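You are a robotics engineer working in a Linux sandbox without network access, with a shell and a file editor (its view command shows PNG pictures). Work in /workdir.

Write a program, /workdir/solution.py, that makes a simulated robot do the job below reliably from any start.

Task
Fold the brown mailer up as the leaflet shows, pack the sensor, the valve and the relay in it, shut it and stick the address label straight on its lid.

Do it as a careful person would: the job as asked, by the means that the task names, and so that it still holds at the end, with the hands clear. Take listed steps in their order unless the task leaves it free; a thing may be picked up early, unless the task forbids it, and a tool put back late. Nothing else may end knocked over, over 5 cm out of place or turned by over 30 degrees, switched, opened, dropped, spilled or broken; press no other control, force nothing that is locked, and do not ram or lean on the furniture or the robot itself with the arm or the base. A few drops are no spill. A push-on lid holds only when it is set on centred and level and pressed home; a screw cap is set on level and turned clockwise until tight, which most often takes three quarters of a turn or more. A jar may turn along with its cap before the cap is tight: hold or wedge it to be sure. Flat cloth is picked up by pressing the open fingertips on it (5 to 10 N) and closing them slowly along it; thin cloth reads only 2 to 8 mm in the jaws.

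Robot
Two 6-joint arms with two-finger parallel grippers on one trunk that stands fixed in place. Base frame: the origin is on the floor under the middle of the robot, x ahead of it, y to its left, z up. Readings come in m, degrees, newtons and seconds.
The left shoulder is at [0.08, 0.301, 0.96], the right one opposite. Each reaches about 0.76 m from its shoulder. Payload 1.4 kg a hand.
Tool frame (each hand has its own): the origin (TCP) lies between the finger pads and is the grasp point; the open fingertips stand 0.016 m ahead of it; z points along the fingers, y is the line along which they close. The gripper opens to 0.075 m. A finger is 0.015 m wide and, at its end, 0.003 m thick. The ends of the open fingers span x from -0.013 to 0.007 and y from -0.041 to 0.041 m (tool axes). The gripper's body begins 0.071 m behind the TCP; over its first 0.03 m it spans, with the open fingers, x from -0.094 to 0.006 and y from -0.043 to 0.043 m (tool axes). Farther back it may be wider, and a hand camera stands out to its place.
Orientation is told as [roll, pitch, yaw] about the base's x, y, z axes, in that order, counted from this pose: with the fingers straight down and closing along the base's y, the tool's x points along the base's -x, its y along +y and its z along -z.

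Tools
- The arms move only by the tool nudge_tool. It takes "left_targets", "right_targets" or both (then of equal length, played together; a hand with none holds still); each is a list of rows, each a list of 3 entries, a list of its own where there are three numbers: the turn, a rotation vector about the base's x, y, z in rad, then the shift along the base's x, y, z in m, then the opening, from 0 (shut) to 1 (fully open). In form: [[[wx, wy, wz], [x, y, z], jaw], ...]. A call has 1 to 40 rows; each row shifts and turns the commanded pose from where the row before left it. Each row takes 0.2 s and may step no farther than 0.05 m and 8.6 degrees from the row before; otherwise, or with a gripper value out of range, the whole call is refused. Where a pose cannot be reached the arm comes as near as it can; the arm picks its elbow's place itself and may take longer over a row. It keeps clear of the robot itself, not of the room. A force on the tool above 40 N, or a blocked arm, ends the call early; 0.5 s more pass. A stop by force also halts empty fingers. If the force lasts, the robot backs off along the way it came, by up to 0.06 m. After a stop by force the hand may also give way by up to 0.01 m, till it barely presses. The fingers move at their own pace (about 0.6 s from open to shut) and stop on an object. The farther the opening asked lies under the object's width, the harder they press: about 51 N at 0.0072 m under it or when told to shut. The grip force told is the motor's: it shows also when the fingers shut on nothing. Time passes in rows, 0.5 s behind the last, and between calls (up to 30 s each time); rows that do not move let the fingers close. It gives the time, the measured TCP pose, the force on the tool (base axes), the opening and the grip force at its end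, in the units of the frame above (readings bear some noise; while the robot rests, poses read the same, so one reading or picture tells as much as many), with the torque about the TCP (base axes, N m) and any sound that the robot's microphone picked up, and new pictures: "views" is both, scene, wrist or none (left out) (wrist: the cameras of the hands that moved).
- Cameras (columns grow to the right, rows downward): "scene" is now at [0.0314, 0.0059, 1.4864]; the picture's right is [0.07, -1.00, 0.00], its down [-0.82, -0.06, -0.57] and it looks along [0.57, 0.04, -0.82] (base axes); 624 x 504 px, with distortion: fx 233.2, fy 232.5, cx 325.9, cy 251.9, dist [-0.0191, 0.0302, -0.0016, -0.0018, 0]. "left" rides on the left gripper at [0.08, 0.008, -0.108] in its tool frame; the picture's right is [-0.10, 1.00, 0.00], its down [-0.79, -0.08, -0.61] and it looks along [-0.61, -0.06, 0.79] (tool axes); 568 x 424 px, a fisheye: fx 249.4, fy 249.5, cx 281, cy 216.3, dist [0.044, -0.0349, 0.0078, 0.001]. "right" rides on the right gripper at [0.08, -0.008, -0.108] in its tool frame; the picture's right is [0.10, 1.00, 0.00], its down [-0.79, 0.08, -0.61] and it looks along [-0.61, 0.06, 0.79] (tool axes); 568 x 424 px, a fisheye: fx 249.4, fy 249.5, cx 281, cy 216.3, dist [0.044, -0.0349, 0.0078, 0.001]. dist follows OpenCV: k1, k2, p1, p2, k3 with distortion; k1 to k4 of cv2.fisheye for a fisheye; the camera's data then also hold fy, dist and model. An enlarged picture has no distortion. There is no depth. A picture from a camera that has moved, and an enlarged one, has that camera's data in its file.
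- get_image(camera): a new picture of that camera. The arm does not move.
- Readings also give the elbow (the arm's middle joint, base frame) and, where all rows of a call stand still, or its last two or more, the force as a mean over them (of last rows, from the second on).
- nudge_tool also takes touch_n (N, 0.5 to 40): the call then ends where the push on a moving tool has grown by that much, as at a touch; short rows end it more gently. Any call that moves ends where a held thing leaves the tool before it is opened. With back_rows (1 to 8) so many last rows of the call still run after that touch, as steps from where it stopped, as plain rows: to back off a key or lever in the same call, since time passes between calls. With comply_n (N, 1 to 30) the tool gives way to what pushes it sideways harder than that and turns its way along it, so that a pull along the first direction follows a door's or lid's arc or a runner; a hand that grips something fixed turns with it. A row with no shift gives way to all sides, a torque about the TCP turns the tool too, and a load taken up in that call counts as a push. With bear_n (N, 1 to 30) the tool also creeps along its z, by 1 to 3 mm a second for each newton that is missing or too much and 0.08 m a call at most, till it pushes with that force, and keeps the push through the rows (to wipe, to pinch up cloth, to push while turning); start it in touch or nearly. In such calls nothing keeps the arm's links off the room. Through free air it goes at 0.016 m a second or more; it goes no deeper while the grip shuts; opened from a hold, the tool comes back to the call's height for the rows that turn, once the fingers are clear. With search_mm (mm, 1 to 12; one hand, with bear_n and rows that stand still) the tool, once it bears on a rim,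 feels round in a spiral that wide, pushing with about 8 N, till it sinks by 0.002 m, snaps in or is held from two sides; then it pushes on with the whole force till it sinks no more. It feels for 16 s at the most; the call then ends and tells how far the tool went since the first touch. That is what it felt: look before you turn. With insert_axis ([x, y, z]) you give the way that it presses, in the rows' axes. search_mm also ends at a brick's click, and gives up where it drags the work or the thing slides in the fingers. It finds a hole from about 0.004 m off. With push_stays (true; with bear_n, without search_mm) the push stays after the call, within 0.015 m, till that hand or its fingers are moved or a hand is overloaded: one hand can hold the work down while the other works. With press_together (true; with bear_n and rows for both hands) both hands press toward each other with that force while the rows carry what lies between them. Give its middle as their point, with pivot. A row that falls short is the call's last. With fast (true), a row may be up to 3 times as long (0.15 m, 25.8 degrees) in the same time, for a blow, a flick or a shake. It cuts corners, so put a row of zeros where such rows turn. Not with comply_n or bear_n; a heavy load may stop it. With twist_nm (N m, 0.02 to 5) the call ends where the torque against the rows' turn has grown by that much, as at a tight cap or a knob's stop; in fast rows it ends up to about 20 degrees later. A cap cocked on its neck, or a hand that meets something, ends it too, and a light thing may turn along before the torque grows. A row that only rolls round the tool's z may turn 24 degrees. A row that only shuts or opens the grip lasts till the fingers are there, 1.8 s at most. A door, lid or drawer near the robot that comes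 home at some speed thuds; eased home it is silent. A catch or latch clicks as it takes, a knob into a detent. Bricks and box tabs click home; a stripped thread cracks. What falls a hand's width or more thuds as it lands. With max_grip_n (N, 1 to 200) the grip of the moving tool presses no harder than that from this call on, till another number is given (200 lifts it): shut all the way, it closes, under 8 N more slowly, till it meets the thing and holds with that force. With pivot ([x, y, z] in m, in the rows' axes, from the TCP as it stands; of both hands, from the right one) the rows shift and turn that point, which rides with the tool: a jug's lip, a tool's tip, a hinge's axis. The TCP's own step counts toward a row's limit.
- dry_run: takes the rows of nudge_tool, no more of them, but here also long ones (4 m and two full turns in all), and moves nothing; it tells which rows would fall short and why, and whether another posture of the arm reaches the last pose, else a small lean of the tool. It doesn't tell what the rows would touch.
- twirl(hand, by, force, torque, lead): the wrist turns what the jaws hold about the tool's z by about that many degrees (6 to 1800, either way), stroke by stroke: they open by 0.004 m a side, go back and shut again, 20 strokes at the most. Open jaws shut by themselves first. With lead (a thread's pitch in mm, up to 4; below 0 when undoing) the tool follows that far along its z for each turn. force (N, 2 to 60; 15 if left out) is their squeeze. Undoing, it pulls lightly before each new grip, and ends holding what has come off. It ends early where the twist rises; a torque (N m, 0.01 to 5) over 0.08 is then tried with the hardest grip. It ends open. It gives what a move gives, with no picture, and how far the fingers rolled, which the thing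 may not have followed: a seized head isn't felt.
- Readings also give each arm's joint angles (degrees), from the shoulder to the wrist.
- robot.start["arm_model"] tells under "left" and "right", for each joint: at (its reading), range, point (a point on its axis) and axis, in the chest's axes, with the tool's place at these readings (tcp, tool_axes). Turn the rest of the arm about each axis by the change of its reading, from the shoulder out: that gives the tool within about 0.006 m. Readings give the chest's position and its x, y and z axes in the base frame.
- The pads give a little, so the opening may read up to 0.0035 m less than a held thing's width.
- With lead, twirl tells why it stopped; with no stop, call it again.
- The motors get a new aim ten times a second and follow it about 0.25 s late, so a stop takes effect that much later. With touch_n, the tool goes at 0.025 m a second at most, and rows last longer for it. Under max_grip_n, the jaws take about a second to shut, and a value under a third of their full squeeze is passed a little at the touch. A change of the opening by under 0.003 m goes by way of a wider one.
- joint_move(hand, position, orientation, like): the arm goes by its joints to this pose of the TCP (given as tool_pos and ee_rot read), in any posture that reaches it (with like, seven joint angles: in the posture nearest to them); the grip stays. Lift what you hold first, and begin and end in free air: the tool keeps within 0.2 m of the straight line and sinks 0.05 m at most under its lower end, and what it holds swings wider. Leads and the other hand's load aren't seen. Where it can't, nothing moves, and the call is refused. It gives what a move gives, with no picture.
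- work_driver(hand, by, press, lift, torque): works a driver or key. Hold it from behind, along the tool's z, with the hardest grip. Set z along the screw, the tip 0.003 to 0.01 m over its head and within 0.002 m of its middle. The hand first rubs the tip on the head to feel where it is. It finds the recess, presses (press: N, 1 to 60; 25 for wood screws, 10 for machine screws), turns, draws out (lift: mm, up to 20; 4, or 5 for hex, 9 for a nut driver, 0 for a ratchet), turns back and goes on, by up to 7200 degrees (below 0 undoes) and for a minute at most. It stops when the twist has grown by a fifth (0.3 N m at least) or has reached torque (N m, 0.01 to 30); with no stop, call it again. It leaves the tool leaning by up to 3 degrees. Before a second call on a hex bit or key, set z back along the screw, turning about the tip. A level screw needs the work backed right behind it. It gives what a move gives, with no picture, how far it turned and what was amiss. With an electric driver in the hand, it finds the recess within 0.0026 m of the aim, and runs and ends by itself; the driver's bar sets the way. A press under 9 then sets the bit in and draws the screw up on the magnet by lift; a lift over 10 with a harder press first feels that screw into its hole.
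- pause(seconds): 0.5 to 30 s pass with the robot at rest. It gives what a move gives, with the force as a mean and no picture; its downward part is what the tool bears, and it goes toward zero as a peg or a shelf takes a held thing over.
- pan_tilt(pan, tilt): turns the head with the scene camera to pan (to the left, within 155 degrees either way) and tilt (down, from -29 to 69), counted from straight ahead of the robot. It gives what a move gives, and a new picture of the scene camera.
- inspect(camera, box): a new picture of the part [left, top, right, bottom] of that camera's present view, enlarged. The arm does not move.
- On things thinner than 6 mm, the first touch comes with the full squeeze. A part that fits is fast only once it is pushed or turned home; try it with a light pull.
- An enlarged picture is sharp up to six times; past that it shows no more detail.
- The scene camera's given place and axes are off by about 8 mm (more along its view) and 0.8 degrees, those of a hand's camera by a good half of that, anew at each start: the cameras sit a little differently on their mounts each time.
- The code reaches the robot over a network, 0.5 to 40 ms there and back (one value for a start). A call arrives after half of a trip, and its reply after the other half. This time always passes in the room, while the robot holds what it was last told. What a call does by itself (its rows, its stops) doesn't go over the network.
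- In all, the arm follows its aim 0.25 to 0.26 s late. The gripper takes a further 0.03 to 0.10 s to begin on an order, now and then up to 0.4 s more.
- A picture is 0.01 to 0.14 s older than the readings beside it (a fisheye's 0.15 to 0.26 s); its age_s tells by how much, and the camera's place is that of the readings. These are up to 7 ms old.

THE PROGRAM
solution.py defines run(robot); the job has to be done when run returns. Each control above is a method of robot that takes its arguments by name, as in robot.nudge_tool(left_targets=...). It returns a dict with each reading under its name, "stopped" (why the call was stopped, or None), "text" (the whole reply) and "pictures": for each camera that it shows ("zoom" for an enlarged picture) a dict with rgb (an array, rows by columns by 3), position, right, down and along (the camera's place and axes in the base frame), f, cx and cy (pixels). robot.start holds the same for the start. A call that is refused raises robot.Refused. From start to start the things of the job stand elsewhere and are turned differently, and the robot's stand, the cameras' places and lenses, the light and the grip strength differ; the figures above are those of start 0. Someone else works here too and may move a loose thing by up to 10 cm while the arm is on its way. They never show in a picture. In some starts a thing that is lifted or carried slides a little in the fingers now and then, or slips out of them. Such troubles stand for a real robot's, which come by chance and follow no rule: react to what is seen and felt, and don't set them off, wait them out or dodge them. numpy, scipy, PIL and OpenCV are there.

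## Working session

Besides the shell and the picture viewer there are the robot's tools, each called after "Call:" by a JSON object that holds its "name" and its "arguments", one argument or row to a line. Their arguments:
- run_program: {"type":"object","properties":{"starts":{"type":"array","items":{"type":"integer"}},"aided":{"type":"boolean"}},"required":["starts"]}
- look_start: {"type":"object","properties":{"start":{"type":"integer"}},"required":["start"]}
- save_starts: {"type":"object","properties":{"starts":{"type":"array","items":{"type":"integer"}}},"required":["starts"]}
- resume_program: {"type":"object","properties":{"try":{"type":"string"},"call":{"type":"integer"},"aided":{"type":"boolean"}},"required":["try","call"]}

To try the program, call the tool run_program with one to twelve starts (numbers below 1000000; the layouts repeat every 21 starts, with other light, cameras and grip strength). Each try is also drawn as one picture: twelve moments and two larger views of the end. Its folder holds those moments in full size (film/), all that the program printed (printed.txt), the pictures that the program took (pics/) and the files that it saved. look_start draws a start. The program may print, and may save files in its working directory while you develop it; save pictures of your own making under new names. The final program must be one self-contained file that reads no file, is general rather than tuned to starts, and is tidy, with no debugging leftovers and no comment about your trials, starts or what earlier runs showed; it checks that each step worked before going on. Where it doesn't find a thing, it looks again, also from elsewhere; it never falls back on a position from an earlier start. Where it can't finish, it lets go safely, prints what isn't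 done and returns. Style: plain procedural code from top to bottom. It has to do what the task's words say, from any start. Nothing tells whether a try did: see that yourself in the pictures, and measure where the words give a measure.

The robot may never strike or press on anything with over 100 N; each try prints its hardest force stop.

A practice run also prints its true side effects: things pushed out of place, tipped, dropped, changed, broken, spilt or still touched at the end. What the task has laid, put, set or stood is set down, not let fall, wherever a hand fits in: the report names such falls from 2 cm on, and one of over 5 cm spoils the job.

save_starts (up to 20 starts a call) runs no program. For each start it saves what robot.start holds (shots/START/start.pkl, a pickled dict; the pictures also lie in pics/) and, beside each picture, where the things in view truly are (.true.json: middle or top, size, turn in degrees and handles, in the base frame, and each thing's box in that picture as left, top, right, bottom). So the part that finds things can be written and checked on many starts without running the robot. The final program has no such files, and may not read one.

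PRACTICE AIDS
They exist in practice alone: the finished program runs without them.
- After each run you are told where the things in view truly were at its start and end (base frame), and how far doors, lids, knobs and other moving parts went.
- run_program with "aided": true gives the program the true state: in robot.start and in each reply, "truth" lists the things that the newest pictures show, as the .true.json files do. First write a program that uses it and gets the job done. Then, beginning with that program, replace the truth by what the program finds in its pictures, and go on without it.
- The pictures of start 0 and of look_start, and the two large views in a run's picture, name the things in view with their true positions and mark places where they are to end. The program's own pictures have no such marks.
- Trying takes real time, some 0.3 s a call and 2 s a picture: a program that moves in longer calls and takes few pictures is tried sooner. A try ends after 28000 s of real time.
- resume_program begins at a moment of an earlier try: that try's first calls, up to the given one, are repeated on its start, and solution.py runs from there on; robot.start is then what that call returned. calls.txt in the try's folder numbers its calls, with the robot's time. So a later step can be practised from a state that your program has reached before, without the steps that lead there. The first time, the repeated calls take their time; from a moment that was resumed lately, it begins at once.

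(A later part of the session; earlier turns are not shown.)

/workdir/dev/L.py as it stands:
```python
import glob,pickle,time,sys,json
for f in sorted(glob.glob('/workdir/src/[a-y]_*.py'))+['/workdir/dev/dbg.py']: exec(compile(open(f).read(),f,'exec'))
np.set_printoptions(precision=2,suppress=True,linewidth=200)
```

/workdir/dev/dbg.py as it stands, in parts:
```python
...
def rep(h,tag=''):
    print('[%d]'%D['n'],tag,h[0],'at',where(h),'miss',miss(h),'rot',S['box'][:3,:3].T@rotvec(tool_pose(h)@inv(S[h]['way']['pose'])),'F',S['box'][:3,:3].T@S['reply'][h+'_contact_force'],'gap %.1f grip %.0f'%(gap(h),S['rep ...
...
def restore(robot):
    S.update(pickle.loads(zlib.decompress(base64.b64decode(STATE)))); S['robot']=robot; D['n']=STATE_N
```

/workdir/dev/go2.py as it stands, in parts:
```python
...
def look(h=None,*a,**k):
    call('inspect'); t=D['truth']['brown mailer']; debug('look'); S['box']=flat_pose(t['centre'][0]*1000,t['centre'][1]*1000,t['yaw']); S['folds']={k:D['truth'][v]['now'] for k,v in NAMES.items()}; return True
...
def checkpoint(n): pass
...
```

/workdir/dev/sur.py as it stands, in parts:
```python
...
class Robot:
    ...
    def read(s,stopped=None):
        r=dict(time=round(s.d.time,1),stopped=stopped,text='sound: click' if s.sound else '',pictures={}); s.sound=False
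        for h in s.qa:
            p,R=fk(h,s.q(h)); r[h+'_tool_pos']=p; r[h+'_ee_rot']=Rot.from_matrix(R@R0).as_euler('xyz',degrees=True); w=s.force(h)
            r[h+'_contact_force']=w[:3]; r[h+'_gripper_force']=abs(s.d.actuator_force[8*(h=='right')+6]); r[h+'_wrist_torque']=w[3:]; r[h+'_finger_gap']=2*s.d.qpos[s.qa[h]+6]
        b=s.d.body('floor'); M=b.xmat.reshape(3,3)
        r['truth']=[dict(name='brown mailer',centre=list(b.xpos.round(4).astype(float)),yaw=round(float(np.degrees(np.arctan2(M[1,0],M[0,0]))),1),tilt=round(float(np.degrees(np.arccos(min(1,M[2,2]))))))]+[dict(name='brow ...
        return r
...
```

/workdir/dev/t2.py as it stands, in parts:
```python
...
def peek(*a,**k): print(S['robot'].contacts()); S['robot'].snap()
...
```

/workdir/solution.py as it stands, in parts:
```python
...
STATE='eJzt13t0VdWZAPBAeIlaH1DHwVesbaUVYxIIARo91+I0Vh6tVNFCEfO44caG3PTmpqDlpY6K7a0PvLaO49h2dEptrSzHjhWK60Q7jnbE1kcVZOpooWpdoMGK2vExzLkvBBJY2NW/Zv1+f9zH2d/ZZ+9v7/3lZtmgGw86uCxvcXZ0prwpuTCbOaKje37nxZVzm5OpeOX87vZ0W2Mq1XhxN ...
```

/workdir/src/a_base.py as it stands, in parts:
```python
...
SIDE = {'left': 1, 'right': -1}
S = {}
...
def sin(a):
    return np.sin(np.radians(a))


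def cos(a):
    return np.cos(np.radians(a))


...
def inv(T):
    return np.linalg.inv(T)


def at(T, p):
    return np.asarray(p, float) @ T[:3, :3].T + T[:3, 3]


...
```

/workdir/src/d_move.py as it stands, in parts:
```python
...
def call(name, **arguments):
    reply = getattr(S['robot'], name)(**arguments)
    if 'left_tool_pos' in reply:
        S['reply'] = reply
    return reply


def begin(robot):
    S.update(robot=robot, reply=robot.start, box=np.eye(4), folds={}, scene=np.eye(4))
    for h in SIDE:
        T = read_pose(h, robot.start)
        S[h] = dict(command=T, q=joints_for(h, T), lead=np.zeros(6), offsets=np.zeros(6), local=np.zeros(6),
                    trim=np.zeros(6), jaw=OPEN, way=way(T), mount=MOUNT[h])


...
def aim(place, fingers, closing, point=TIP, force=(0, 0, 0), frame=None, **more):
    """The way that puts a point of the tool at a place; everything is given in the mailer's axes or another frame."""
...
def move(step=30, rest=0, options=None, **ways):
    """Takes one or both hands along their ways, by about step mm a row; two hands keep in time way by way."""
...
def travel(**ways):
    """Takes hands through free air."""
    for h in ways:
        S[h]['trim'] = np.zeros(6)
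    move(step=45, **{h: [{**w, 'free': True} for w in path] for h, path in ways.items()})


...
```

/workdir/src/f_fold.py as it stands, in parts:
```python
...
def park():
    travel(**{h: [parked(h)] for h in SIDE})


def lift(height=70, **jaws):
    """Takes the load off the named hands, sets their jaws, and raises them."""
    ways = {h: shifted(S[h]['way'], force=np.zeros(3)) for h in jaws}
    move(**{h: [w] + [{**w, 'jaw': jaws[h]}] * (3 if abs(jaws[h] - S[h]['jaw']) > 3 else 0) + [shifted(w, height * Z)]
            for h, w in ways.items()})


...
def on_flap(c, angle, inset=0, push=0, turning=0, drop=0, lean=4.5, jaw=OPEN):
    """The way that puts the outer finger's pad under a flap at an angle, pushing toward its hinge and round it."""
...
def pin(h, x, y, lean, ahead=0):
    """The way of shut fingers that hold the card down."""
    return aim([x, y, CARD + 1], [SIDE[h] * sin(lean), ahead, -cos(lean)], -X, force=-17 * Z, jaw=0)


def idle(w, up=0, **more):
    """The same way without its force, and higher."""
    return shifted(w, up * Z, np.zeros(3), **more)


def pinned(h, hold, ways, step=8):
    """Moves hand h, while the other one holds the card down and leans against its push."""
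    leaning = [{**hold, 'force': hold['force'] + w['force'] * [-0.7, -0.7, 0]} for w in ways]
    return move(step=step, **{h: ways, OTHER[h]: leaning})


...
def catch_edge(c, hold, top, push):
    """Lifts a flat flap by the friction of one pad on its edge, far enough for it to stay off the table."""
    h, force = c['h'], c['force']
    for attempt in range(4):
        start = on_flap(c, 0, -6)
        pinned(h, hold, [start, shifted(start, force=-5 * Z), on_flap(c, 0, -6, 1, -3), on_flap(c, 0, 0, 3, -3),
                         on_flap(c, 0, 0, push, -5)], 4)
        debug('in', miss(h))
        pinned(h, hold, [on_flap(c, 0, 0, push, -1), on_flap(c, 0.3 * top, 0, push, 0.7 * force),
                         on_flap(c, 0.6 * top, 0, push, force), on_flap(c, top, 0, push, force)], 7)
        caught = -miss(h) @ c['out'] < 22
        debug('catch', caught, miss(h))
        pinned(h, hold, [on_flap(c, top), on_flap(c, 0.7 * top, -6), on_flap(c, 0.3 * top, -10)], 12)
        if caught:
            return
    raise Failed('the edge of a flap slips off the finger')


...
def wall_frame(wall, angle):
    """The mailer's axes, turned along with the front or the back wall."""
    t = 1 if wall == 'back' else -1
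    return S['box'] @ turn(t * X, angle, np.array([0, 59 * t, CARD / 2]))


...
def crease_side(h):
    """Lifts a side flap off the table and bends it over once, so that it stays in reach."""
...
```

```bash
cd /workdir; cat src/c_see.py src/e_find.py
```

```text
# ---------------------------------------------------------------- pictures

def camera_pose(pic):
    T = shift(1000 * np.array(pic['position']))
    u, _, v = np.linalg.svd(np.column_stack([pic['right'], pic['down'], pic['along']]))
    T[:3, :3] = u @ v
    return T


def project(pic, p):
    """Pixels of points given in the camera's axes."""
    x, y, z = np.moveaxis(p, -1, 0)
    k = pic.get('dist')
    if 'fish' in str(pic.get('model')):
        r = np.hypot(x, y) + 1e-9
        t = np.minimum(np.arctan2(r, z), 1.6)
        g = t * (1 + k[0] * t ** 2 + k[1] * t ** 4 + k[2] * t ** 6 + k[3] * t ** 8) / r
        x, y = x * g, y * g
    else:
        x, y = x / np.maximum(z, 1), y / np.maximum(z, 1)
        if k is not None:
            r = np.minimum(x * x + y * y, 4)
            g = 1 + k[0] * r + k[1] * r * r
            x, y = x * g + 2 * k[2] * x * y + k[3] * (r + 2 * x * x), y * g + k[2] * (r + 2 * y * y) + 2 * k[3] * x * y
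    return np.stack([pic['cx'] + pic['f'] * x, pic['cy'] + pic.get('fy', pic['f']) * y], -1)


def sample(image, px):
    return cv2.remap(image, px.astype(np.float32), None, cv2.INTER_LINEAR, borderValue=0)


def prepare(pic):
    """Adds to a picture how brown each pixel is, how much like the table, and where it shows anything."""
    rgb = pic['rgb'].astype(np.float32)
    red, green, blue = np.moveaxis(cv2.GaussianBlur(rgb, (0, 0), 0.8) + 4, -1, 0)
    warm, mid = np.log(red / blue), np.log(green / blue)
    valid = np.ones(warm.shape, np.uint8)
    if 'fish' in str(pic.get('model')):
        valid[:] = 0
        cv2.circle(valid, (int(pic['cx']), int(pic['cy'])), 268, 1, -1)
    grey = (valid > 0) & (blue > 50) & (warm < 0.1) & (warm > -0.45)
    if grey.any():
        warm, mid = warm - np.median(warm[grey]), mid - np.median(mid[grey])
    pic['brown'] = ((warm > 0.3) & (warm < 1.15) & (mid > 0.42 * warm) & (mid < 0.8 * warm)).astype(np.float32)
    ratio = np.median((blue / red)[pic['brown'] > 0]) if pic['brown'].any() else 0.55
    pic['pale'] = rgb[..., 2] - 0.8 * ratio * rgb[..., 0]
    pic['red'] = cv2.GaussianBlur(rgb[..., 0] - 0.4 * rgb[..., 2], (0, 0), 1)
    pic['warm'], pic['valid'] = warm, cv2.erode(valid, np.ones((5, 5), np.uint8), borderValue=0)
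    return pic


def mailer_mask(pic, T, poses, scale=1):
    """The pixels that the mailer covers, with T leading from its axes to the camera's."""
    mask = np.zeros(np.multiply(pic['valid'].shape, scale), np.uint8)
    for name, (points, _) in RIMS.items():
        px = np.clip(project(pic, at(T @ poses[name], np.concatenate([points, points.mean(0)[None]]))), -3000, 3000)
        for face in ((px + 0.5) * scale - 0.5) * 8:
            cv2.fillPoly(mask, [face.astype(np.int32)], 1, shift=3)
    return mask


def match_outline(pic, T, folds, reach):
    """Pairs points of the mailer's outline with the nearest border between card and background in the picture."""
    poses = panel_poses(folds)
    mask = mailer_mask(pic, T, poses, 2).astype(np.float32)
    names, points, px, normal = [], [], [], []
    for name, (rim, way) in RIMS.items():
        p = project(pic, at(T @ poses[name], rim))
        n = unit(project(pic, at(T @ poses[name], rim + way)) - p)[..., ::-1] * [1, -1]
        plus, minus = (sample(mask, (p + k * n) * 2 + 0.5) for k in (2.5, -2.5))
        n = n * np.sign(minus - plus)[..., None]
        outer = (np.sum((p - p[::-1]) * n, -1) > 0) & (abs(minus - plus) > 0.9)
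        outer &= sample(mask, (p + 7 * n) * 2 + 0.5) < 0.1
        names += [name] * outer.sum()
        points.append(rim[outer]), px.append(p[outer]), normal.append(n[outer])
    names, points, px, normal = np.array(names), np.vstack(points), np.vstack(px), np.vstack(normal)
    if len(px) == 0:
        return names, points, px, normal, 0
    steps = np.arange(-reach - 6, reach + 6.1, 0.5)
    line = px[:, None] + steps[:, None] * normal[:, None]
    pale, brown, valid = (sample(pic[k].astype(np.float32), line) for k in ('pale', 'brown', 'valid'))
    i = np.arange(12, len(steps) - 12)
    rise = (pale[:, i + 2] - pale[:, i - 2]) / (pale[:, i + 5] + 10).clip(10)
    good = (brown[:, i - 12] > 0.5) & (brown[:, i + 7] < 0.5) & (brown[:, i + 12] < 0.5) & (valid[:, i + 5] * valid[:, i - 12] > 0.9)
    rise = np.where(good & (rise > 0.1), pale[:, i + 2] - pale[:, i - 2], 0)
    best = np.argmax(rise / (1 + (steps[i] / reach) ** 2), 1)
    rows = np.arange(len(px))
    found = (rise[rows, best] > 0) & (best > 0) & (best < len(i) - 1)
    near = i[best][:, None] + np.arange(-3, 4)
    slope = (pale[rows[:, None], near + 1] - pale[rows[:, None], near - 1]).clip(1e-3) ** 2
    offset = (steps[near] * slope).sum(1) / slope.sum(1)
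    seen = int(((valid[:, len(steps) // 2] > 0.9) & (brown[:, len(steps) // 2 - 12] > 0.5)).sum())
    return names[found], points[found], (px + offset[:, None] * normal)[found], normal[found], seen


def match_lines(pic, T, folds, reach):
    """Pairs points of the creases, cuts and slots in view with the nearest dark lines in the picture."""
    poses = panel_poses(folds)
    lines = [line for line in LINES if all(abs(folds.get(name, 0)) < 8 for name in line[1])]
    if not lines:
        return np.array([], str), np.zeros((0, 3)), np.zeros((0, 2)), np.zeros((0, 2)), 0
    names = np.array([panel for panel, _, p in lines for _ in p])
    points = np.vstack([p for _, _, p in lines])
    here, along, across = (np.vstack([at(poses[panel], p + unit(p[1] - p[0]) @ R) for panel, _, p in lines])
                           for R in (np.zeros((3, 3)), np.eye(3), turn(Z, 90)[:3, :3]))
    px, along, across = (project(pic, at(T, p)) for p in (here, along, across))
    along = unit(along - px)
    normal = along[:, ::-1] * [1, -1]
    scale = abs(np.sum((across - px) * normal, 1))
    steps = np.arange(-reach - 1, reach + 1.1, 0.5)
    line = px[:, None] + steps[:, None] * normal[:, None]
    flank = (np.maximum(3, 5 * scale)[:, None] * normal)[:, None]
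    middle, one, other = (sum(sample(pic['red'], line + k * flank + j * along[:, None]) for j in (-2, 0, 2)) for k in (0, 1, -1))
    clear = np.min([sample(pic['brown'] * pic['valid'], line + k * flank) for k in (1.3, -1.3)], 0) > 0.9
    depth = np.where(clear, 1 - middle / np.minimum(one, other).clip(10), 0)
    best = np.argmax(depth / (1 + (steps / reach) ** 2), 1)
    deepest = depth[np.arange(len(px)), best]
    weight = (depth - 0.5 * deepest[:, None]).clip(0) * (abs(steps - steps[best, None]) < 2 + 3 * scale[:, None])
    offset = weight @ steps / (weight.sum(1) + 1e-9)
    seen = clear[:, len(steps) // 2] & (scale > 0.5) & ~hidden(here, inv(T)[:3, 3], poses)
    found = seen & (deepest > 0.05) & (best > 0) & (best < len(steps) - 1)
    return names[found], points[found], (px + offset[:, None] * normal)[found], normal[found], int(seen.sum())


def match(pic, T, folds, reach):
    edges, lines = match_outline(pic, T, folds, reach), match_lines(pic, T, folds, min(reach, 10))
    if reach > 12:
        return edges
    return (*[np.concatenate(pair) for pair in zip(edges[:4], lines[:4])], edges[4] + lines[4])


def outline_misses(pic, T, folds, pairs):
    names, points, px, normal, _ = pairs
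    poses = panel_poses(folds)
    moved = np.empty_like(points)
    for name in set(names):
        moved[names == name] = at(poses[name], points[names == name])
    return np.sum((project(pic, at(T, moved)) - px) * normal, 1)


def fit_outline(pics, explain, spread, reaches=(30, 20, 12, 7, 4, 3)):
    """Finds the numbers v, each about as large as its spread, for which explain(v) lays the mailer on the pictures.

    explain gives the mailer's pose in each camera, and its folds. Returned are v, the information that the
    pictures hold on it, and the share of the outline in view that fits.
    """
    spread = np.asarray(spread, float)
    v = np.zeros(len(spread))

    def misses(v):
        poses, folds = explain(v)
        return np.concatenate([outline_misses(p, T, folds, m) for p, T, m in zip(pics, poses, matches)])

    for reach in reaches:
        poses, folds = explain(v)
        matches = [match(p, T, folds, reach) for p, T in zip(pics, poses)]
        miss = misses(v)
        J = np.column_stack([(misses(v + 0.05 * e) - miss) / 0.05 for e in np.eye(len(v))])
        step = np.zeros(len(v))
        for width in reach * np.array([1, 0.6, 0.4, 0.3, 0.25, 0.25]):
            weight = 1 / (1 + ((miss + J @ step) / width) ** 2) ** 2 / (4 * width) ** 2
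            information = J.T @ (J * weight[:, None])
            step = -np.linalg.solve(information + np.diag(spread ** -2), J.T @ (weight * miss) + v / spread ** 2)
        v = v + step
    return v, information, (abs(misses(v)) < 1.3).sum() / max(sum(m[4] for m in matches), 100)


# ---------------------------------------------------------------- finding the mailer, and where the hands truly are

MOUNT = {'left': twist(np.array([79.8, 7.9, -107.3, -28.43, -31.37, 91.77])),
         'right': twist(np.array([79.8, -7.9, -107.3, -30.55, -27.72, 81.10]))}
FINGER_EDGE = np.array([(6.5, 44.5, -8), (6, 40, 16), (6, 37.5, 16), (-6, 37.5, 16), (-27, 38, -8)])


def picture(camera):
    call('pause', seconds=0.5)
    return prepare(dict(call('get_image', camera=camera)['pictures'][camera]))


def scene_camera(pic):
    return camera_pose(pic) @ S['scene']


def hand_camera(h):
    return tool_pose(h) @ S[h]['mount']


def enlarged(place, half):
    """An enlarged picture of what the scene camera sees round a place."""
    view = S['view']
    p = at(inv(scene_camera(view)), place)
    u, v = project(view, p)
    size = view['f'] * half / p[2]
    height, width = view['rgb'].shape[:2]
    box = np.clip([u - size, v - 0.8 * size, u + size, v + 0.8 * size], 0, [width - 1, height - 1] * 2)
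    return prepare(dict(call('inspect', camera='scene', box=[int(b) for b in box])['pictures']['zoom']))


def from_above(pic, camera, image, height=0, scale=3):
    """An image of a camera laid on the table's plane; rows run along x and columns along y, scale mm each."""
    x, y = np.mgrid[100:900:scale, -700:700:scale].astype(float)
    return sample(image, project(pic, at(inv(camera), np.stack([x, y, np.full_like(x, TABLE + height)], -1))))


def find_blank(pic):
    """The pose of the flat blank, by trying its shape at every turn."""
    brown = from_above(pic, scene_camera(pic), pic['brown'], scale=5)
    brown = np.pad(2 * brown - 1, 70, constant_values=-1)
    best = (-1e9, None)
    for yaw in range(0, 360, 4):
        shape = np.zeros((141, 141), np.float32)
        for _, _, _, outline in PANELS.values():
            corners = np.array(outline) @ turn(Z, yaw)[:2, :2].T / 5 + 70
            cv2.fillPoly(shape, [np.round(corners[:, ::-1]).astype(np.int32)], 1)
        _, score, _, (j, i) = cv2.minMaxLoc(cv2.matchTemplate(brown, shape, cv2.TM_CCORR))
        if score / shape.sum() > best[0]:
            best = (score / shape.sum(), flat_pose(100 + 5 * i, -700 + 5 * j, yaw))
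    return best[1] if best[0] > 0.3 else None


def fit_mount(h, pic):
    """The hand camera's place on the hand, from the open fingertips in front of the card."""
    rgb = pic['rgb'].astype(np.float32)
    red = rgb[..., 0] - 0.8 * rgb[..., 2]
    t = np.r_[np.arange(0.1, 0.95, 0.07), 1.3, 1.5, 1.7, np.arange(3.1, 3.95, 0.07)]
    edge = np.column_stack([np.interp(t, range(5), c) for c in FINGER_EDGE.T])
    ahead = np.column_stack([np.interp(t + 0.01, range(5), c) for c in FINGER_EDGE.T])
    edge, ahead = (np.vstack([e, e * [1, -1, 1]]) for e in (edge, ahead))
    v = np.zeros(3)

    def pixels(v, points=edge):
        return project(pic, at(inv(shift(v) @ MOUNT[h]), points))

    for reach in (14, 10, 5, 3, 3):
        px = pixels(v)
        normal = unit(pixels(v, ahead) - px)[:, ::-1] * [-1, 1] * np.sign(edge[:, 1:2])
        steps = np.arange(-reach, reach + 0.1, 0.25)
        line = px[:, None] + steps[:, None] * normal[:, None]
        rise = (sample(red, line + normal[:, None]) - sample(red, line - normal[:, None])).clip(0)
        rise *= (rise > 0.6 * rise.max(1, keepdims=True)) & (abs(steps - steps[rise.argmax(1), None]) < 2)
        good = rise.max(1) > 0.4 * np.percentile(rise.max(1), 80)
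        found = px + normal * ((rise @ steps) / (rise.sum(1) + 1e-9))[:, None]
        fit = least_squares(lambda v: np.r_[np.sum((pixels(v) - found) * normal, 1)[good], v / 10], v,
                            loss='cauchy', f_scale=reach / 5)
        v = fit.x
    return shift(v) @ MOUNT[h] if (abs(fit.fun) < 1).sum() > 0.7 * len(edge) else None


def sight(pic, camera, box):
    """The flat blank's pose in a camera, from a guess that may be some degrees off."""
    pivot = shift(0, 0, -200 if 'dist' in pic else 0)

    def explain(v):
        return [inv(camera @ pivot @ twist(v) @ inv(pivot)) @ box], {}

    v, _, share = fit_outline([pic], explain, [15] * 3 + [4] * 3, (40, 40, 30, 20, 12, 7, 4, 3, 3))
    return explain(v)[0][0] if share > 0.5 else None


def find_mailer():
    """Finds the flat blank with the scene camera, and by it that camera's true height and tilt."""
    for pan, tilt in ((0, 58), (15, 50), (-15, 64)):
        S['view'] = prepare(dict(call('pan_tilt', pan=pan, tilt=tilt)['pictures']['scene']))
        box = find_blank(S['view'])
        if box is None:
            continue
        pic = enlarged(at(box, [0, 70, 0]), 330)
        T = sight(pic, scene_camera(pic), box)
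        if T is not None:
            S['box'] = box
            return pic, T
    raise Failed('the flat mailer is not to be seen')


def calibrate(scene_pic, scene_sight):
    """Finds the offsets of all joints and the cameras' true places from views of the flat blank."""
    views = []
    centre = at(S['box'], [0, 30, 0])
    for h, s in SIDE.items():
        mounts = []
        for yaw, lean, height in ((20, (0, 0), 70), (80, (0, -0.3), 90), (-35, (0.3, -0.2), 100), (45, (0.1, 0), 60)):
            frame = flat_pose(min(centre[0], 440), centre[1] + 20 * s, -s * yaw)
            travel(**{h: [aim([-40, 0, height], [lean[0], s * lean[1], -1], Y, frame=frame, jaw=OPEN)]})
            pic = picture(h)
            mounts.append(fit_mount(h, pic))
            T = sight(pic, hand_camera(h), S['box'])
            if T is not None:
                views.append((h, read_joints(h), T))
        travel(**{h: [parked(h)]})
        mounts = [m for m in mounts if m is not None]
        if not mounts or sum(v[0] == h for v in views) < 2:
            raise Failed('the %s camera does not show the blank and the fingers' % h)
        S[h]['mount'] = shift(np.median([m[:3, 3] for m in mounts], 0) - MOUNT[h][:3, 3]) @ MOUNT[h]

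    def misses(v):
        box = S['box'] @ flat_pose(*v[:3], 0)
        scene = inv(camera_pose(scene_pic)) @ box @ inv(scene_sight)
        out = [scene[:3, 3] / 6, rotvec(scene) / 0.5, v[3:] / 2]
        for h, q, T in views:
            seen = box @ inv(S[h]['mount'] @ T)
            told = forward(h, q + (v[3:9] if h == 'left' else v[9:]))
            out += [(seen - told)[:3, 3] / 1.5, rotvec(seen @ inv(told)) / [0.4, 0.4, 0.8], (seen - forward(h, q))[:3, 3] / 10]
        return np.concatenate(out)

    fit = least_squares(misses, np.zeros(15), loss='soft_l1')
    v = fit.x
    S['box'] = S['box'] @ flat_pose(*v[:3], 0)
    S['scene'] = inv(camera_pose(scene_pic)) @ S['box'] @ inv(scene_sight)
    for h, offsets in (('left', v[3:9]), ('right', v[9:])):
        S[h]['offsets'] = offsets
        S[h]['way'] = way(forward(h, S[h]['q'] + offsets))
    debug('calibration', v[3:9], v[9:], [S[h]['mount'][:3, 3] - MOUNT[h][:3, 3] for h in SIDE], round(np.sqrt(np.mean(fit.fun ** 2)), 2), len(views))


def look(h=None, moved=3, unsure=None, half=260):
    """Updates the mailer's pose and unsure folds from the scene camera, or these and the hand's pose from its camera."""
    unsure = unsure or {}
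    pic = picture(h) if h else enlarged(at(S['box'], [0, 40, 40]), half)
    if h:
        S[h]['local'] = np.zeros(6)
    camera = tool_pose(h) if h else scene_camera(pic)

    def state(v):
        folds = {**S['folds'], **{name: S['folds'].get(name, 0) + a for name, a in zip(unsure, v[9:])}}
        return S['box'] @ flat_pose(*v[:3], 0), folds

    def explain(v):
        box, folds = state(v)
        return [inv(twist_at(camera, v[3:9]) @ S[h]['mount'] if h else camera @ twist(v[3:9])) @ box], folds

    own = [1.5, 1.5, 2, 0.6, 0.6, 1] if h else [0.3] * 3 + [0.03] * 3
    reaches = (20, 12, 7, 4, 3, 3) if moved < 8 else (45, 35, 25, 15, 10, 6, 4, 3, 3)
    v, _, share = fit_outline([pic], explain, [moved, moved, moved / 3] + own + list(unsure.values()), reaches)
    debug('look', h, v, round(share, 2), overlay=(pic, explain(v)[0][0], state(v)[1]))
    if share > 0.3:
        S['box'], S['folds'] = state(v)
        if h:
            S[h]['local'] = v[3:9]
    if h:
        S[h]['way'] = {**S[h]['way'], 'pose': twist_at(forward(h, S[h]['q'] + S[h]['offsets']), S[h]['local'] - S[h]['trim'])}
    return share > 0.3
```

```bash
cd /workdir; cat dev/dbg.py dev/mk.sh dev/e17.py dev/e18.py dev/t1.py dev/go2.py dev/o.py; wc dev/sur.py
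```

```text
def overlay(pic,T,folds,up=1):
    im=cv2.resize(pic['rgb'],None,fx=up,fy=up,interpolation=cv2.INTER_CUBIC); im=np.clip(im*(225/np.percentile(im,95)),0,255).astype('u1').copy(); poses=panel_poses(folds)
    for name,(rim,_) in RIMS.items():
        p=project(pic,at(T@poses[name],rim.mean(0))); cv2.polylines(im,[(np.clip((p+.5)*up-.5,-3000,3000)*8).astype('i4')],True,(255,0,255),1,cv2.LINE_AA,3)
    for p in match(pic,T,folds,3)[2]: cv2.circle(im,tuple(((p+.5)*up).astype(int)),1,(0,255,0),-1)
    return im
def sheet(I,cols=3,w=None,out='/workdir/scratch/m.png'):
    w=w or I[0].shape[1]; h=int(w*I[0].shape[0]/I[0].shape[1]); I=[cv2.resize(i,(w,h),interpolation=cv2.INTER_AREA) for i in I]; I+=[I[0]*0]*(-len(I)%cols)
    cv2.imwrite(out,np.vstack([np.hstack(I[i:i+cols]) for i in range(0,len(I),cols)])[...,::-1])
import pickle,zlib,base64,traceback,time
np.set_printoptions(precision=1,suppress=True,linewidth=200)
D=dict(n=0,k=0,truth={})
_call=call
def call(name,**kw):
    r=_call(name,**kw); D['n']+=1
    if not D.get('sur') and not D.get('replay'):
        with open('log.pkl','ab') as f: pickle.dump((name,{**r,'pictures':{k:{**p,'rgb':cv2.imencode('.png',p['rgb'])[1]} for k,p in (r.get('pictures') or {}).items()}}),f)
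    if r.get('truth'): D['truth']={t['name'].replace('brown mailer ',''):t for t in r['truth']}; D['tn']=D['n']
    ex=[l for l in r.get('text','').split('\n') if l and name=='nudge_tool' and not l.startswith(('left_','right_','time','chest','head','left joint','right joint'))]
    if ex: print('  !',D['n'],ex)
    return r
_ov=overlay
def debug(*a,overlay=None):
    print('[%d]'%D['n'],*a,end='')
    if overlay and 'rgb' in overlay[0]:
        cv2.imwrite('o%03d.jpg'%D['n'],_ov(*overlay)[...,::-1])
        pickle.dump(({k:v for k,v in overlay[0].items() if k not in('brown','pale','warm','valid','red')},*overlay[1:]),open('o%03d.pkl'%D['n'],'wb'))
    print(' '+truths() if D.get('tn')==D['n'] else '')
def truths():
    T=D['truth']; o=' '.join('%s=%.0f'%(k.replace('left ','L').replace('right ','R').replace(' wall','').replace(' ',''),v['now']) for k,v in T.items() if abs(v.get('now',0))>0.7)
    if 'brown mailer' in T: t=T['brown mailer']; o+=' box%s y%.0f t%d'%(at(inv(S['box']),np.array(t['centre'])*1000).round(0),wrap(t['yaw']-heading(S['box'])),t['tilt'])
    return '| '+o
def rep(h,tag=''):
    print('[%d]'%D['n'],tag,h[0],'at',where(h),'miss',miss(h),'rot',S['box'][:3,:3].T@rotvec(tool_pose(h)@inv(S[h]['way']['pose'])),'F',S['box'][:3,:3].T@S['reply'][h+'_contact_force'],'gap %.1f grip %.0f'%(gap(h),S['reply'][h+'_gripper_force']))
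def peek(tag='',cam='scene',c=(0,0,30),half=170):
    if D.get('sur'): call('inspect')
    elif cam=='scene': p=enlarged(at(S['box'],c),half)
    else: p=picture(cam)
    debug(tag)
    if not D.get('sur') and not D.get('replay'): cv2.imwrite('o%03d.jpg'%D['n'],np.clip(p['rgb'][...,::-1]*(225/np.percentile(p['rgb'],95)),0,255).astype("u1"))
def checkpoint(name):
    st={k:v for k,v in S.items() if k not in('robot','reply','view')}; st['view']={k:(v if k!='rgb' else np.zeros(v.shape,'u1')) for k,v in S['view'].items() if k not in('brown','pale','warm','valid','red')}
    st['reply']={k:v for k,v in S['reply'].items() if k not in('pictures','truth')}
    open('ck_%s.txt'%name,'w').write(base64.b64encode(zlib.compress(pickle.dumps(st))).decode()); print('CHECKPOINT',name,'call',D['n'],'t',S['reply']['time'])
    open('ck_%s.n'%name,'w').write(str(D['n']))
def restore(robot):
    S.update(pickle.loads(zlib.decompress(base64.b64decode(STATE)))); S['robot']=robot; D['n']=STATE_N
#!/bin/bash
# mk.sh prog.py [run folder, checkpoint]
cd /workdir; cat src/[a-y]_*.py dev/dbg.py $1 > solution.py
if [ -n "$2" ]; then echo "STATE='$(cat runs/$2/ck_$3.txt)'; STATE_N=$(cat runs/$2/ck_$3.n)" >> solution.py; echo call $(cat runs/$2/ck_$3.n); else echo "STATE=None" >> solution.py; fi
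python3 -m py_compile solution.py
SUR=dict(pose=(0.395,0.0,-83),angles={'front wall':86,'left back ear':90,'left front ear':-39,'right front ear':-39})
ALL=lambda a:{k:a for k in('front','front earL','front earR','back earL','back earR')}
def run(robot):
    if STATE: restore(robot)
    else: begin(robot); look(); park()
    if STATE:
        wall = crease('left', (-38, -59), -Y, Y, 65, 4.5, 0.4 * X); far = pin('right', 22, 30, 50)
        pinned('left', far, sweep(wall, 40, 180)); pinned('left', far, let_go(wall, 165, 60), 12); lift(left=S['left']['jaw'], right=0)
        S['folds'].update({'front': 86, 'front earL': -39, 'front earR': -39})
    park(); look(unsure=ALL(5))
    crease_back_ear('right'); checkpoint('br')
    crease_front_ear('left'); crease_front_ear('right'); park(); look(moved=7,unsure=ALL(8)); checkpoint('ears')
    crease_side('left'); park(); look(moved=7,unsure={'outerL':8,'topL':20,'innerL':20}); checkpoint('side')
    h,g='right','left'
    def holding(angle, lean, force=(0,0,0)):
        T = inv(S['box']) @ wall_frame('back', angle)
        return aim(at(T, [-90 * SIDE[h], 82, 24]), [0, sin(lean), -cos(lean)], -X, force=force, jaw=0)
    grasp, hold = holding(0, 5), pin(g, -20, -12, 12, 0.5)
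    travel(**{h: [idle(grasp, 70, jaw=36)], g: [idle(hold, 130, jaw=0), idle(hold, 30)]})
    move(step=12, **{h: [idle(grasp)]+[grasp]*3, g: [idle(hold), hold]}); rep(h)
    for top in (25,50):
        pinned(h, hold, [holding(a, a+5,-3*Z) for a in np.linspace(top-15, top, 3)]); rep(h); peek('raised',c=(0,40,60))
    call('pause',seconds=10); peek('10s',c=(0,40,60))
    move(**{h:[idle(S[h]['way'])]}); lift(120,**{g:0}); move(**{h:[holding(50,55,-6*Z)]}); rep(h); peek('alone',c=(0,40,60))
SUR=dict(pose=(0.395,0.0,-83),angles={'front wall':86,'left back ear':90,'right back ear':90,'left front ear':90,'right front ear':90})
def run(robot):
    if STATE: restore(robot)
    else: begin(robot); look(); park()
    h='left'; s=1
    c = crease(h, (-93 * s, -5), -s * X, -X, 134.7, 1.8, 0 * Y)
    hold = set_down(h, on_flap(c, 0, -6), pin(OTHER[h], 35 * s, 5, 15, 0.4))
    for push,lean in ((5,4.5),(8,4.5),(8,1),(8,10)):
        f=lambda *a: on_flap(c,*a,lean=lean)
        start = f(0, -6); print(push,lean)
        pinned(h, hold, [start, shifted(start, force=-5 * Z), f(0, -6, 1, -3), f(0, 0, 3, -3), f(0, 0, push, -5)], 4); rep(h,'in')
        for a,t in ((0,-1),(2,0.3),(6,0.8),(12,1.3)):
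            pinned(h, hold, [f(a,0,push,t)],5); rep(h,a)
            if a in (2,12): peek(cam=h)
            if miss(h)[0]>15: break
        pinned(h, hold, [f(12), f(8, -6), f(4, -10)], 12)
SUR=dict(pose=(0.395,0.0,-90),angles={'front wall':86,'left back ear':90,'right back ear':90,'left front ear':90,'right front ear':90})
def run(robot):
    begin(robot); look(); park()
    crease_side('left'); park(); look()
    hold=raise_back('right')
    roll_side('left',hold); lift(right=36); park(); look()
"python3 dev/go2.py prog.py [film dt] [python lines run afterwards]"
import sys; sys.path.insert(0,'/workdir/dev')
import sur
exec(open('/workdir/dev/L.py').read()); D['sur']=True; SUR={}; STATE=None
NAMES={'front':'front wall','back':'back wall','lid':'lid','tuck':'tuck flap'}
for n,w in (('L','left'),('R','right')): NAMES.update({'front ear'+n:w+' front ear','back ear'+n:w+' back ear','wing'+n:w+' lid wing','outer'+n:w+' outer wall','top'+n:w+' wall top','inner'+n:w+' inner wall'})
def look(h=None,*a,**k):
    call('inspect'); t=D['truth']['brown mailer']; debug('look'); S['box']=flat_pose(t['centre'][0]*1000,t['centre'][1]*1000,t['yaw']); S['folds']={k:D['truth'][v]['now'] for k,v in NAMES.items()}; return True
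def find_mailer(): look(); return 0,0
def calibrate(*a): pass
def checkpoint(n): pass
exec(open(sys.argv[1]).read())
rb=sur.Robot(**SUR); rb.film(float(sys.argv[2]) if len(sys.argv)>2 else 2)
try: run(rb)
except Exception: print(traceback.format_exc()[-600:])
print('T',round(rb.d.time),rb.hits)
exec(sys.argv[3] if len(sys.argv)>3 else 'rb.sheet()')
"o.py run cols width n n n ... : montage of the program's own debug pictures"
import sys,glob,cv2,numpy as np
d=sys.argv[1]; d=d if '/' in d else f'/workdir/runs/{d}'; cols,w=int(sys.argv[2]),int(sys.argv[3]); a=sys.argv[4:]
F=sorted(glob.glob(d+'/o*.jpg'),key=lambda f:int(f.split('/o')[-1][:-4])); N=[int(f.split('/o')[-1][:-4]) for f in F]
if a: F=[f for f,n in zip(F,N) if any(int(x.split('-')[0])<=n<=int(x.split('-')[-1]) for x in a)]
I=[]
for f in F:
    im=cv2.resize(cv2.imread(f),(w,int(w*0.78)),interpolation=cv2.INTER_AREA); cv2.putText(im,f.split('/o')[-1][:-4],(3,14),0,0.5,(0,0,255),2); I.append(im)
I+=[I[0]*0]*(-len(I)%cols); cv2.imwrite('/workdir/scratch/m.png',np.vstack([np.hstack(I[i:i+cols]) for i in range(0,len(I),cols)]))
  186   888 15802 dev/sur.py
```

View /workdir/scratch/leaf.png

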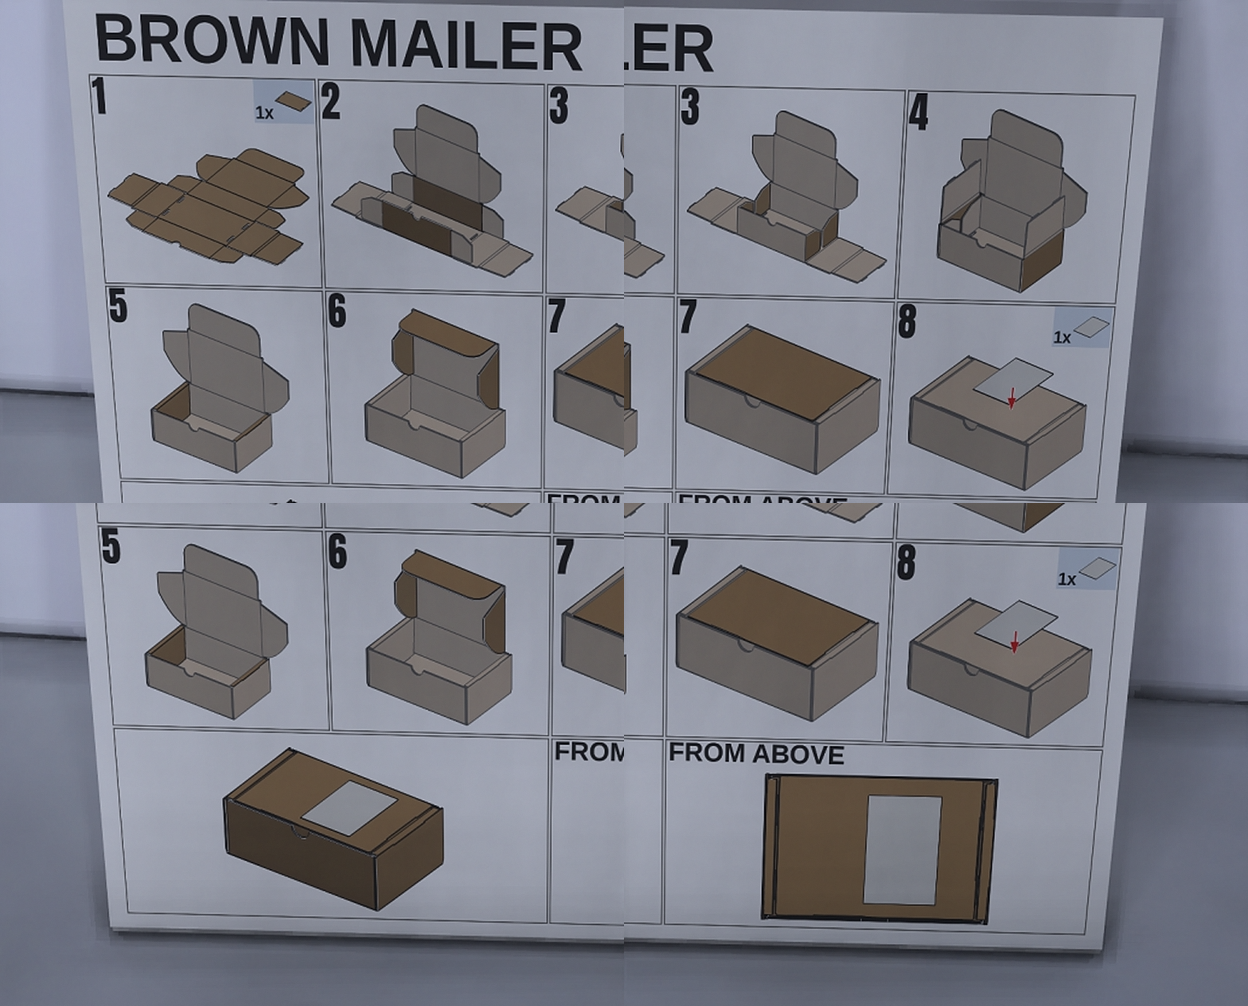

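```bash
cd /workdir; python3 - <<'E'
p='src/f_fold.py'; s=open(p).read()
old=s[s.index("        pinned(h, hold, [on_flap(c, 0, 0, push, -1), on_flap(c, 0.3 * top"):s.index("        caught = ")]
new='''        rise = np.degrees(np.array([0, 4.5, 14, 28]) / c['length'])
        for angle, share in zip(rise, (-0.55, 0.17, 0.45, 0.72)):
            pinned(h, hold, [on_flap(c, angle, 0, push, share * force)], 5)
        pinned(h, hold, [on_flap(c, (rise[-1] + top) / 2, 0, push, force), on_flap(c, top, 0, push, force)], 7)
'''
s=s.replace(old,new); open(p,'w').write(s)
E
cat > dev/e19.py <<'E'
SUR=dict(pose=(0.395,0.0,-83),angles={'front wall':86,'left back ear':90,'right back ear':90,'left front ear':90,'right front ear':90})
def run(robot):
    if STATE: restore(robot)
    else: begin(robot); look(); park()
    crease_side('left'); park(); look(moved=7,unsure={'outerL':8,'topL':20,'innerL':20}); checkpoint('side')
    h,g='right','left'
    def holding(angle, lean, force=(0,0,0)):
        T = inv(S['box']) @ wall_frame('back', angle)
        return aim(at(T, [-90 * SIDE[h], 82, 24]), [0, sin(lean), -cos(lean)], -X, force=force, jaw=0)
    grasp, hold = holding(0, 5), pin(g, -20, -12, 12, 0.5)
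    travel(**{h: [idle(grasp, 70, jaw=36)], g: [idle(hold, 130, jaw=0), idle(hold, 30)]})
    move(step=12, **{h: [idle(grasp)]+[grasp]*3, g: [idle(hold), hold]}); rep(h)
    for top in (25,50):
        pinned(h, hold, [holding(a, a+5,-3*Z) for a in np.linspace(top-15, top, 3)]); rep(h); peek('raised',c=(0,40,60))
    call('pause',seconds=10); peek('10s',c=(0,40,60))
    move(**{h:[idle(S[h]['way'])]}); lift(120,**{g:0}); move(**{h:[holding(50,55,-6*Z)]}); rep(h); peek('alone',c=(0,40,60))
E
python3 dev/go2.py dev/e19.py 2 pass | tail -30; dev/mk.sh dev/e19.py 040_start1 ears
```

```text
[1] look | front=86 Lfrontear=90 Lbackear=90 Rfrontear=90 Rbackear=90 box[395.   0. 742.] y-83 t0
[4] look | front=86 Lfrontear=90 Lbackear=90 Rfrontear=90 Rbackear=90 box[0. 0. 2.] y-0 t0
[6] in [ 0.09 -1.    0.22] | front=86 Lfrontear=90 Lbackear=90 Rfrontear=90 Rbackear=90 box[-0.  0.  1.] y-0 t0
[11] catch False [24.41  5.11 -0.82] | front=86 Lfrontear=90 Lbackear=90 Louter=4 Rfrontear=90 Rbackear=90 box[-0.  0.  1.] y-0 t0
[13] in [ 0.81 -1.4   0.24] | front=86 Lfrontear=90 Lbackear=90 Louter=3 Rfrontear=90 Rbackear=90 box[-0.  0.  1.] y-0 t0
[18] catch True [10.62  0.69 -1.89] | front=86 Lfrontear=90 Lbackear=90 Louter=34 Lwalltop=8 Linner=7 Rfrontear=90 Rbackear=90 box[0. 0. 1.] y-0 t0
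[20] caught | front=86 Lfrontear=90 Lbackear=90 Louter=12 Rfrontear=91 Rbackear=90 box[0. 0. 1.] y-0 t0
[22] up [2.64 1.13 1.79] | front=86 Lfrontear=90 Lbackear=90 Louter=86 Lwalltop=6 Linner=6 Rfrontear=92 Rbackear=90 box[0. 0. 1.] y-0 t0
[23] up | front=86 Lfrontear=90 Lbackear=90 Louter=86 Lwalltop=6 Linner=6 Rfrontear=92 Rbackear=90 box[0. 0. 1.] y-0 t0
[24] over [-2.42 -0.08 -1.79] | front=86 Lfrontear=90 Lbackear=90 Louter=89 Lwalltop=96 Linner=11 Rfrontear=93 Rbackear=90 box[0. 0. 1.] y-0 t0
[25] over | front=86 Lfrontear=90 Lbackear=90 Louter=89 Lwalltop=96 Linner=11 Rfrontear=93 Rbackear=90 box[0. 0. 1.] y-0 t0
[30] look | front=86 Lfrontear=90 Lbackear=90 Louter=43 Lwalltop=47 Rfrontear=90 Rbackear=90 box[0. 0. 2.] y-0 t0
[32]  r at [89.96 80.14 23.53] miss [-0.04 -1.86 -0.47] rot [-0.36 -0.19  0.01] F [0.38 0.78 3.41] gap 1.7 grip 51
[33]  r at [90.33 71.13 29.35] miss [ 0.33  0.79 -2.26] rot [-0.09  0.18 -0.06] F [-1.    6.44 -3.65] gap 1.7 grip 51
[34] raised | front=86 back=21 Lfrontear=90 Lbackear=90 Louter=43 Lwalltop=47 Rfrontear=90 Rbackear=90 box[ 0. -0.  1.] y-0 t0
[35]  r at [91.65 58.49 32.16] miss [ 1.65  1.95 -1.42] rot [-0.09  0.18 -0.35] F [0.51 3.86 3.77] gap 1.8 grip 51
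[36] raised | front=86 back=42 Lfrontear=90 Lbackear=90 Louter=43 Lwalltop=47 Rfrontear=90 Rbackear=90 box[ 1. -1.  1.] y-1 t0
[38] 10s | front=86 back=39 Lfrontear=90 Lbackear=90 Louter=43 Lwalltop=47 Rfrontear=90 Rbackear=90 box[ 1. -1.  1.] y-1 t0
[41]  r at [93.2  58.33 32.16] miss [ 3.2   1.78 -1.42] rot [ 0.56 -0.4  -0.81] F [0.26 2.92 6.68] gap 1.7 grip 51
[42] alone | front=86 back=30 Lfrontear=90 Lbackear=90 Louter=43 Lwalltop=47 Rfrontear=90 Rbackear=90 box[ 3. -8.  2.] y-1 t0
T 72 {'right front ear / right palm': (1.0, 42), 'right back ear / right finger': (9.8, 70), 'GUARD left j5/right j5': (0.5, 70)}
call 111
```

Call:
{"name": "resume_program", "arguments": {
  "try": "040_start1",
  "call": 111,
  "aided": true
}}

```text
start 1: the program crashed; ended at 281 s after 33 calls; force stops 0; side effects: parcel is still touched; picture: runs/042_start1/film.png
truly, at the start (base frame, m): brown mailer middle [0.411, 0.009, 0.741], turned -79.0 degrees; sensor middle [0.532, 0.277, 0.748], turned 169.0 degrees; brown mailer inside top [0.415, 0.01, 0.743], turned -79.0 degrees; valve middle [0.412, 0.402, 0.749], turned -170.0 degrees; relay middle [0.496, 0.401, 0.75], turned -95.0 degrees; address label middle [0.513, -0.358, 0.815], turned -112.0 degrees; brown mailer left inner wall middle [0.375, 0.203, 0.741], turned to 0.0 degrees (shut 90.0, open 0.0); brown mailer left wall top middle [0.381, 0.168, 0.741], turned to 0.0 degrees (shut 90.0, open 0.0); brown mailer left outer wall middle [0.388, 0.133, 0.741], turned to -0.0 degrees (shut 90.0, open 0.0); brown mailer left front ear middle [0.301, 0.107, 0.741], turned to -0.0 degrees (shut 90.0, open 0.0); brown mailer left back ear middle [0.478, 0.14, 0.741], turned to 0.0 degrees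 (shut 90.0, open 0.0); label feeder middle [0.548, -0.372, 0.777], turned -112.0 degrees; brown mailer left lid wing middle [0.57, 0.147, 0.741], turned to 0.0 degrees (shut 90.0, open 0.0); brown mailer front wall middle [0.321, -0.008, 0.741], turned to 0.0 degrees (shut 90.0, open 0.0); brown mailer right inner wall middle [0.447, -0.185, 0.741], turned to 0.0 degrees (shut 90.0, open 0.0); brown mailer back wall middle [0.501, 0.026, 0.741], turned to -0.0 degrees (shut 90.0, open 0.0)
truly, at the end (base frame, m): brown mailer middle [0.39, 0.004, 0.741], turned -83.0 degrees; sensor middle [0.532, 0.277, 0.748], turned 169.0 degrees; brown mailer inside top [0.394, 0.005, 0.743], turned -83.0 degrees; valve middle [0.412, 0.402, 0.749], turned -170.0 degrees; relay middle [0.496, 0.401, 0.75], turned -95.0 degrees; brown mailer left inner wall middle [0.367, 0.2, 0.742], turned to -0.4 degrees (shut 90.0, open 0.0); brown mailer left wall top middle [0.371, 0.165, 0.742], turned to -0.4 degrees (shut 90.0, open 0.0); brown mailer right front ear middle [0.366, -0.088, 0.775], turned to 91.7 degrees (shut 90.0, open 0.0); brown mailer front wall middle [0.329, -0.003, 0.774], turned to 85.7 degrees (shut 90.0, open 0.0); brown mailer left outer wall middle [0.375, 0.129, 0.742], turned to 0.4 degrees (shut 90.0, open 0.0); brown mailer right outer wall middle [0.405, -0.121, 0.742], turned to 0.0 degrees (shut 90.0, open 0.0); brown mailer back wall middle [0.481, 0.015, 0.741], turned to 0.0 degrees (shut 90.0, open 0.0); brown mailer right back ear middle [0.49, -0.073, 0.768], turned to 94.1 degrees (shut 90.0, open 0.0); brown mailer left front ear middle [0.345, 0.088, 0.775], turned to 92.0 degrees (shut 90.0, open 0.0); brown mailer right wall top middle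 [0.41, -0.157, 0.742], turned to -0.0 degrees (shut 90.0, open 0.0); brown mailer left back ear middle [0.469, 0.104, 0.768], turned to 89.3 degrees (shut 90.0, open 0.0)
truly, parts that move: brown mailer left inner wall turns from 90 (shut) to 0 (open) degrees: 0 at the start, -0.4 to 6.4 on the way, -0.4 at the end; brown mailer left wall top turns from 90 (shut) to 0 (open) degrees: 0 at the start, -0.5 to 6.9 on the way, -0.4 at the end; brown mailer left outer wall turns from 90 (shut) to 0 (open) degrees: -0 at the start, -0 to 5.8 on the way, 0.4 at the end; brown mailer left front ear turns from 90 (shut) to 0 (open) degrees: -0 at the start, -0 to 92 on the way, 92 at the end; brown mailer left back ear turns from 90 (shut) to 0 (open) degrees: 0 at the start, 0 to 89.3 on the way, 89.3 at the end; brown mailer left lid wing turns from 90 (shut) to 0 (open) degrees: 0 at the start, 0 to 0 on the way, 0 at the end; brown mailer front wall turns from 90 (shut) to 0 (open) degrees: 0 at the start, 0 to 85.8 on the way, 85.7 at the end; brown mailer right inner wall turns from 90 (shut) to 0 (open) degrees: 0 at the start, 0 to 0 on the way, -0 at the end
[114] look left [-1.4 -0.4 -0.1  0.1 -0.4  1.7 -0.2 -0.3  0.3] 0.96 | Rfrontear=92 front=86 Rbackear=94 Lfrontear=92 box[-8. -7.  2.] y1 t0
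[117] in [1.5 0.5 0.6] | Rfrontear=92 front=86 Rbackear=94 Lfrontear=92 box[-6. -7.  1.] y1 t0
[122] catch False [27.5  6.5 -1.4] | Rfrontear=92 front=86 Lfrontear=92 Rbackear=94 box[-6. -7.  1.] y1 t0
[124] in [ 1.3 -0.5  0.4] | Rfrontear=92 front=86 Rbackear=94 Lfrontear=92 box[-6. -7.  1.] y1 t0
[129] catch False [26.3  5.6 -2.3] | Rfrontear=92 front=86 Lfrontear=92 Rbackear=94 box[-6. -7.  1.] y1 t0
[131] in [1.7 0.5 0.4] | Rfrontear=92 front=86 Rbackear=94 Lfrontear=92 box[-6. -7.  1.] y1 t0
[136] catch False [29.7  6.2 -1.8] | Rfrontear=92 front=86 Lfrontear=92 Rbackear=94 box[-6. -7.  1.] y1 t0
[138] in [1.5 0.4 0.6] | Rfrontear=92 front=86 Rbackear=94 Lfrontear=92 box[-6. -7.  1.] y1 t0
[143] catch False [27.   8.6 -0. ] | Rfrontear=92 front=86 Lfrontear=92 Rbackear=94 box[-6. -7.  1.] y1 t0
Traceback (most recent call last):
  File "solution.py", line 1065, in run
    crease_side('left'); park(); look(moved=7,unsure={'outerL':8,'topL':20,'innerL':20}); checkpoint('side')
    ~~~~~~~~~~~^^^^^^^^
  File "solution.py", line 959, in crease_side
    catch_edge(flap, hold, 36, 5)
    ~~~~~~~~~~^^^^^^^^^^^^^^^^^^^
  File "solution.py", line 835, in catch_edge
    raise Failed('the edge of a flap slips off the finger')
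<run_path>.Failed: the edge of a flap slips off the finger
```

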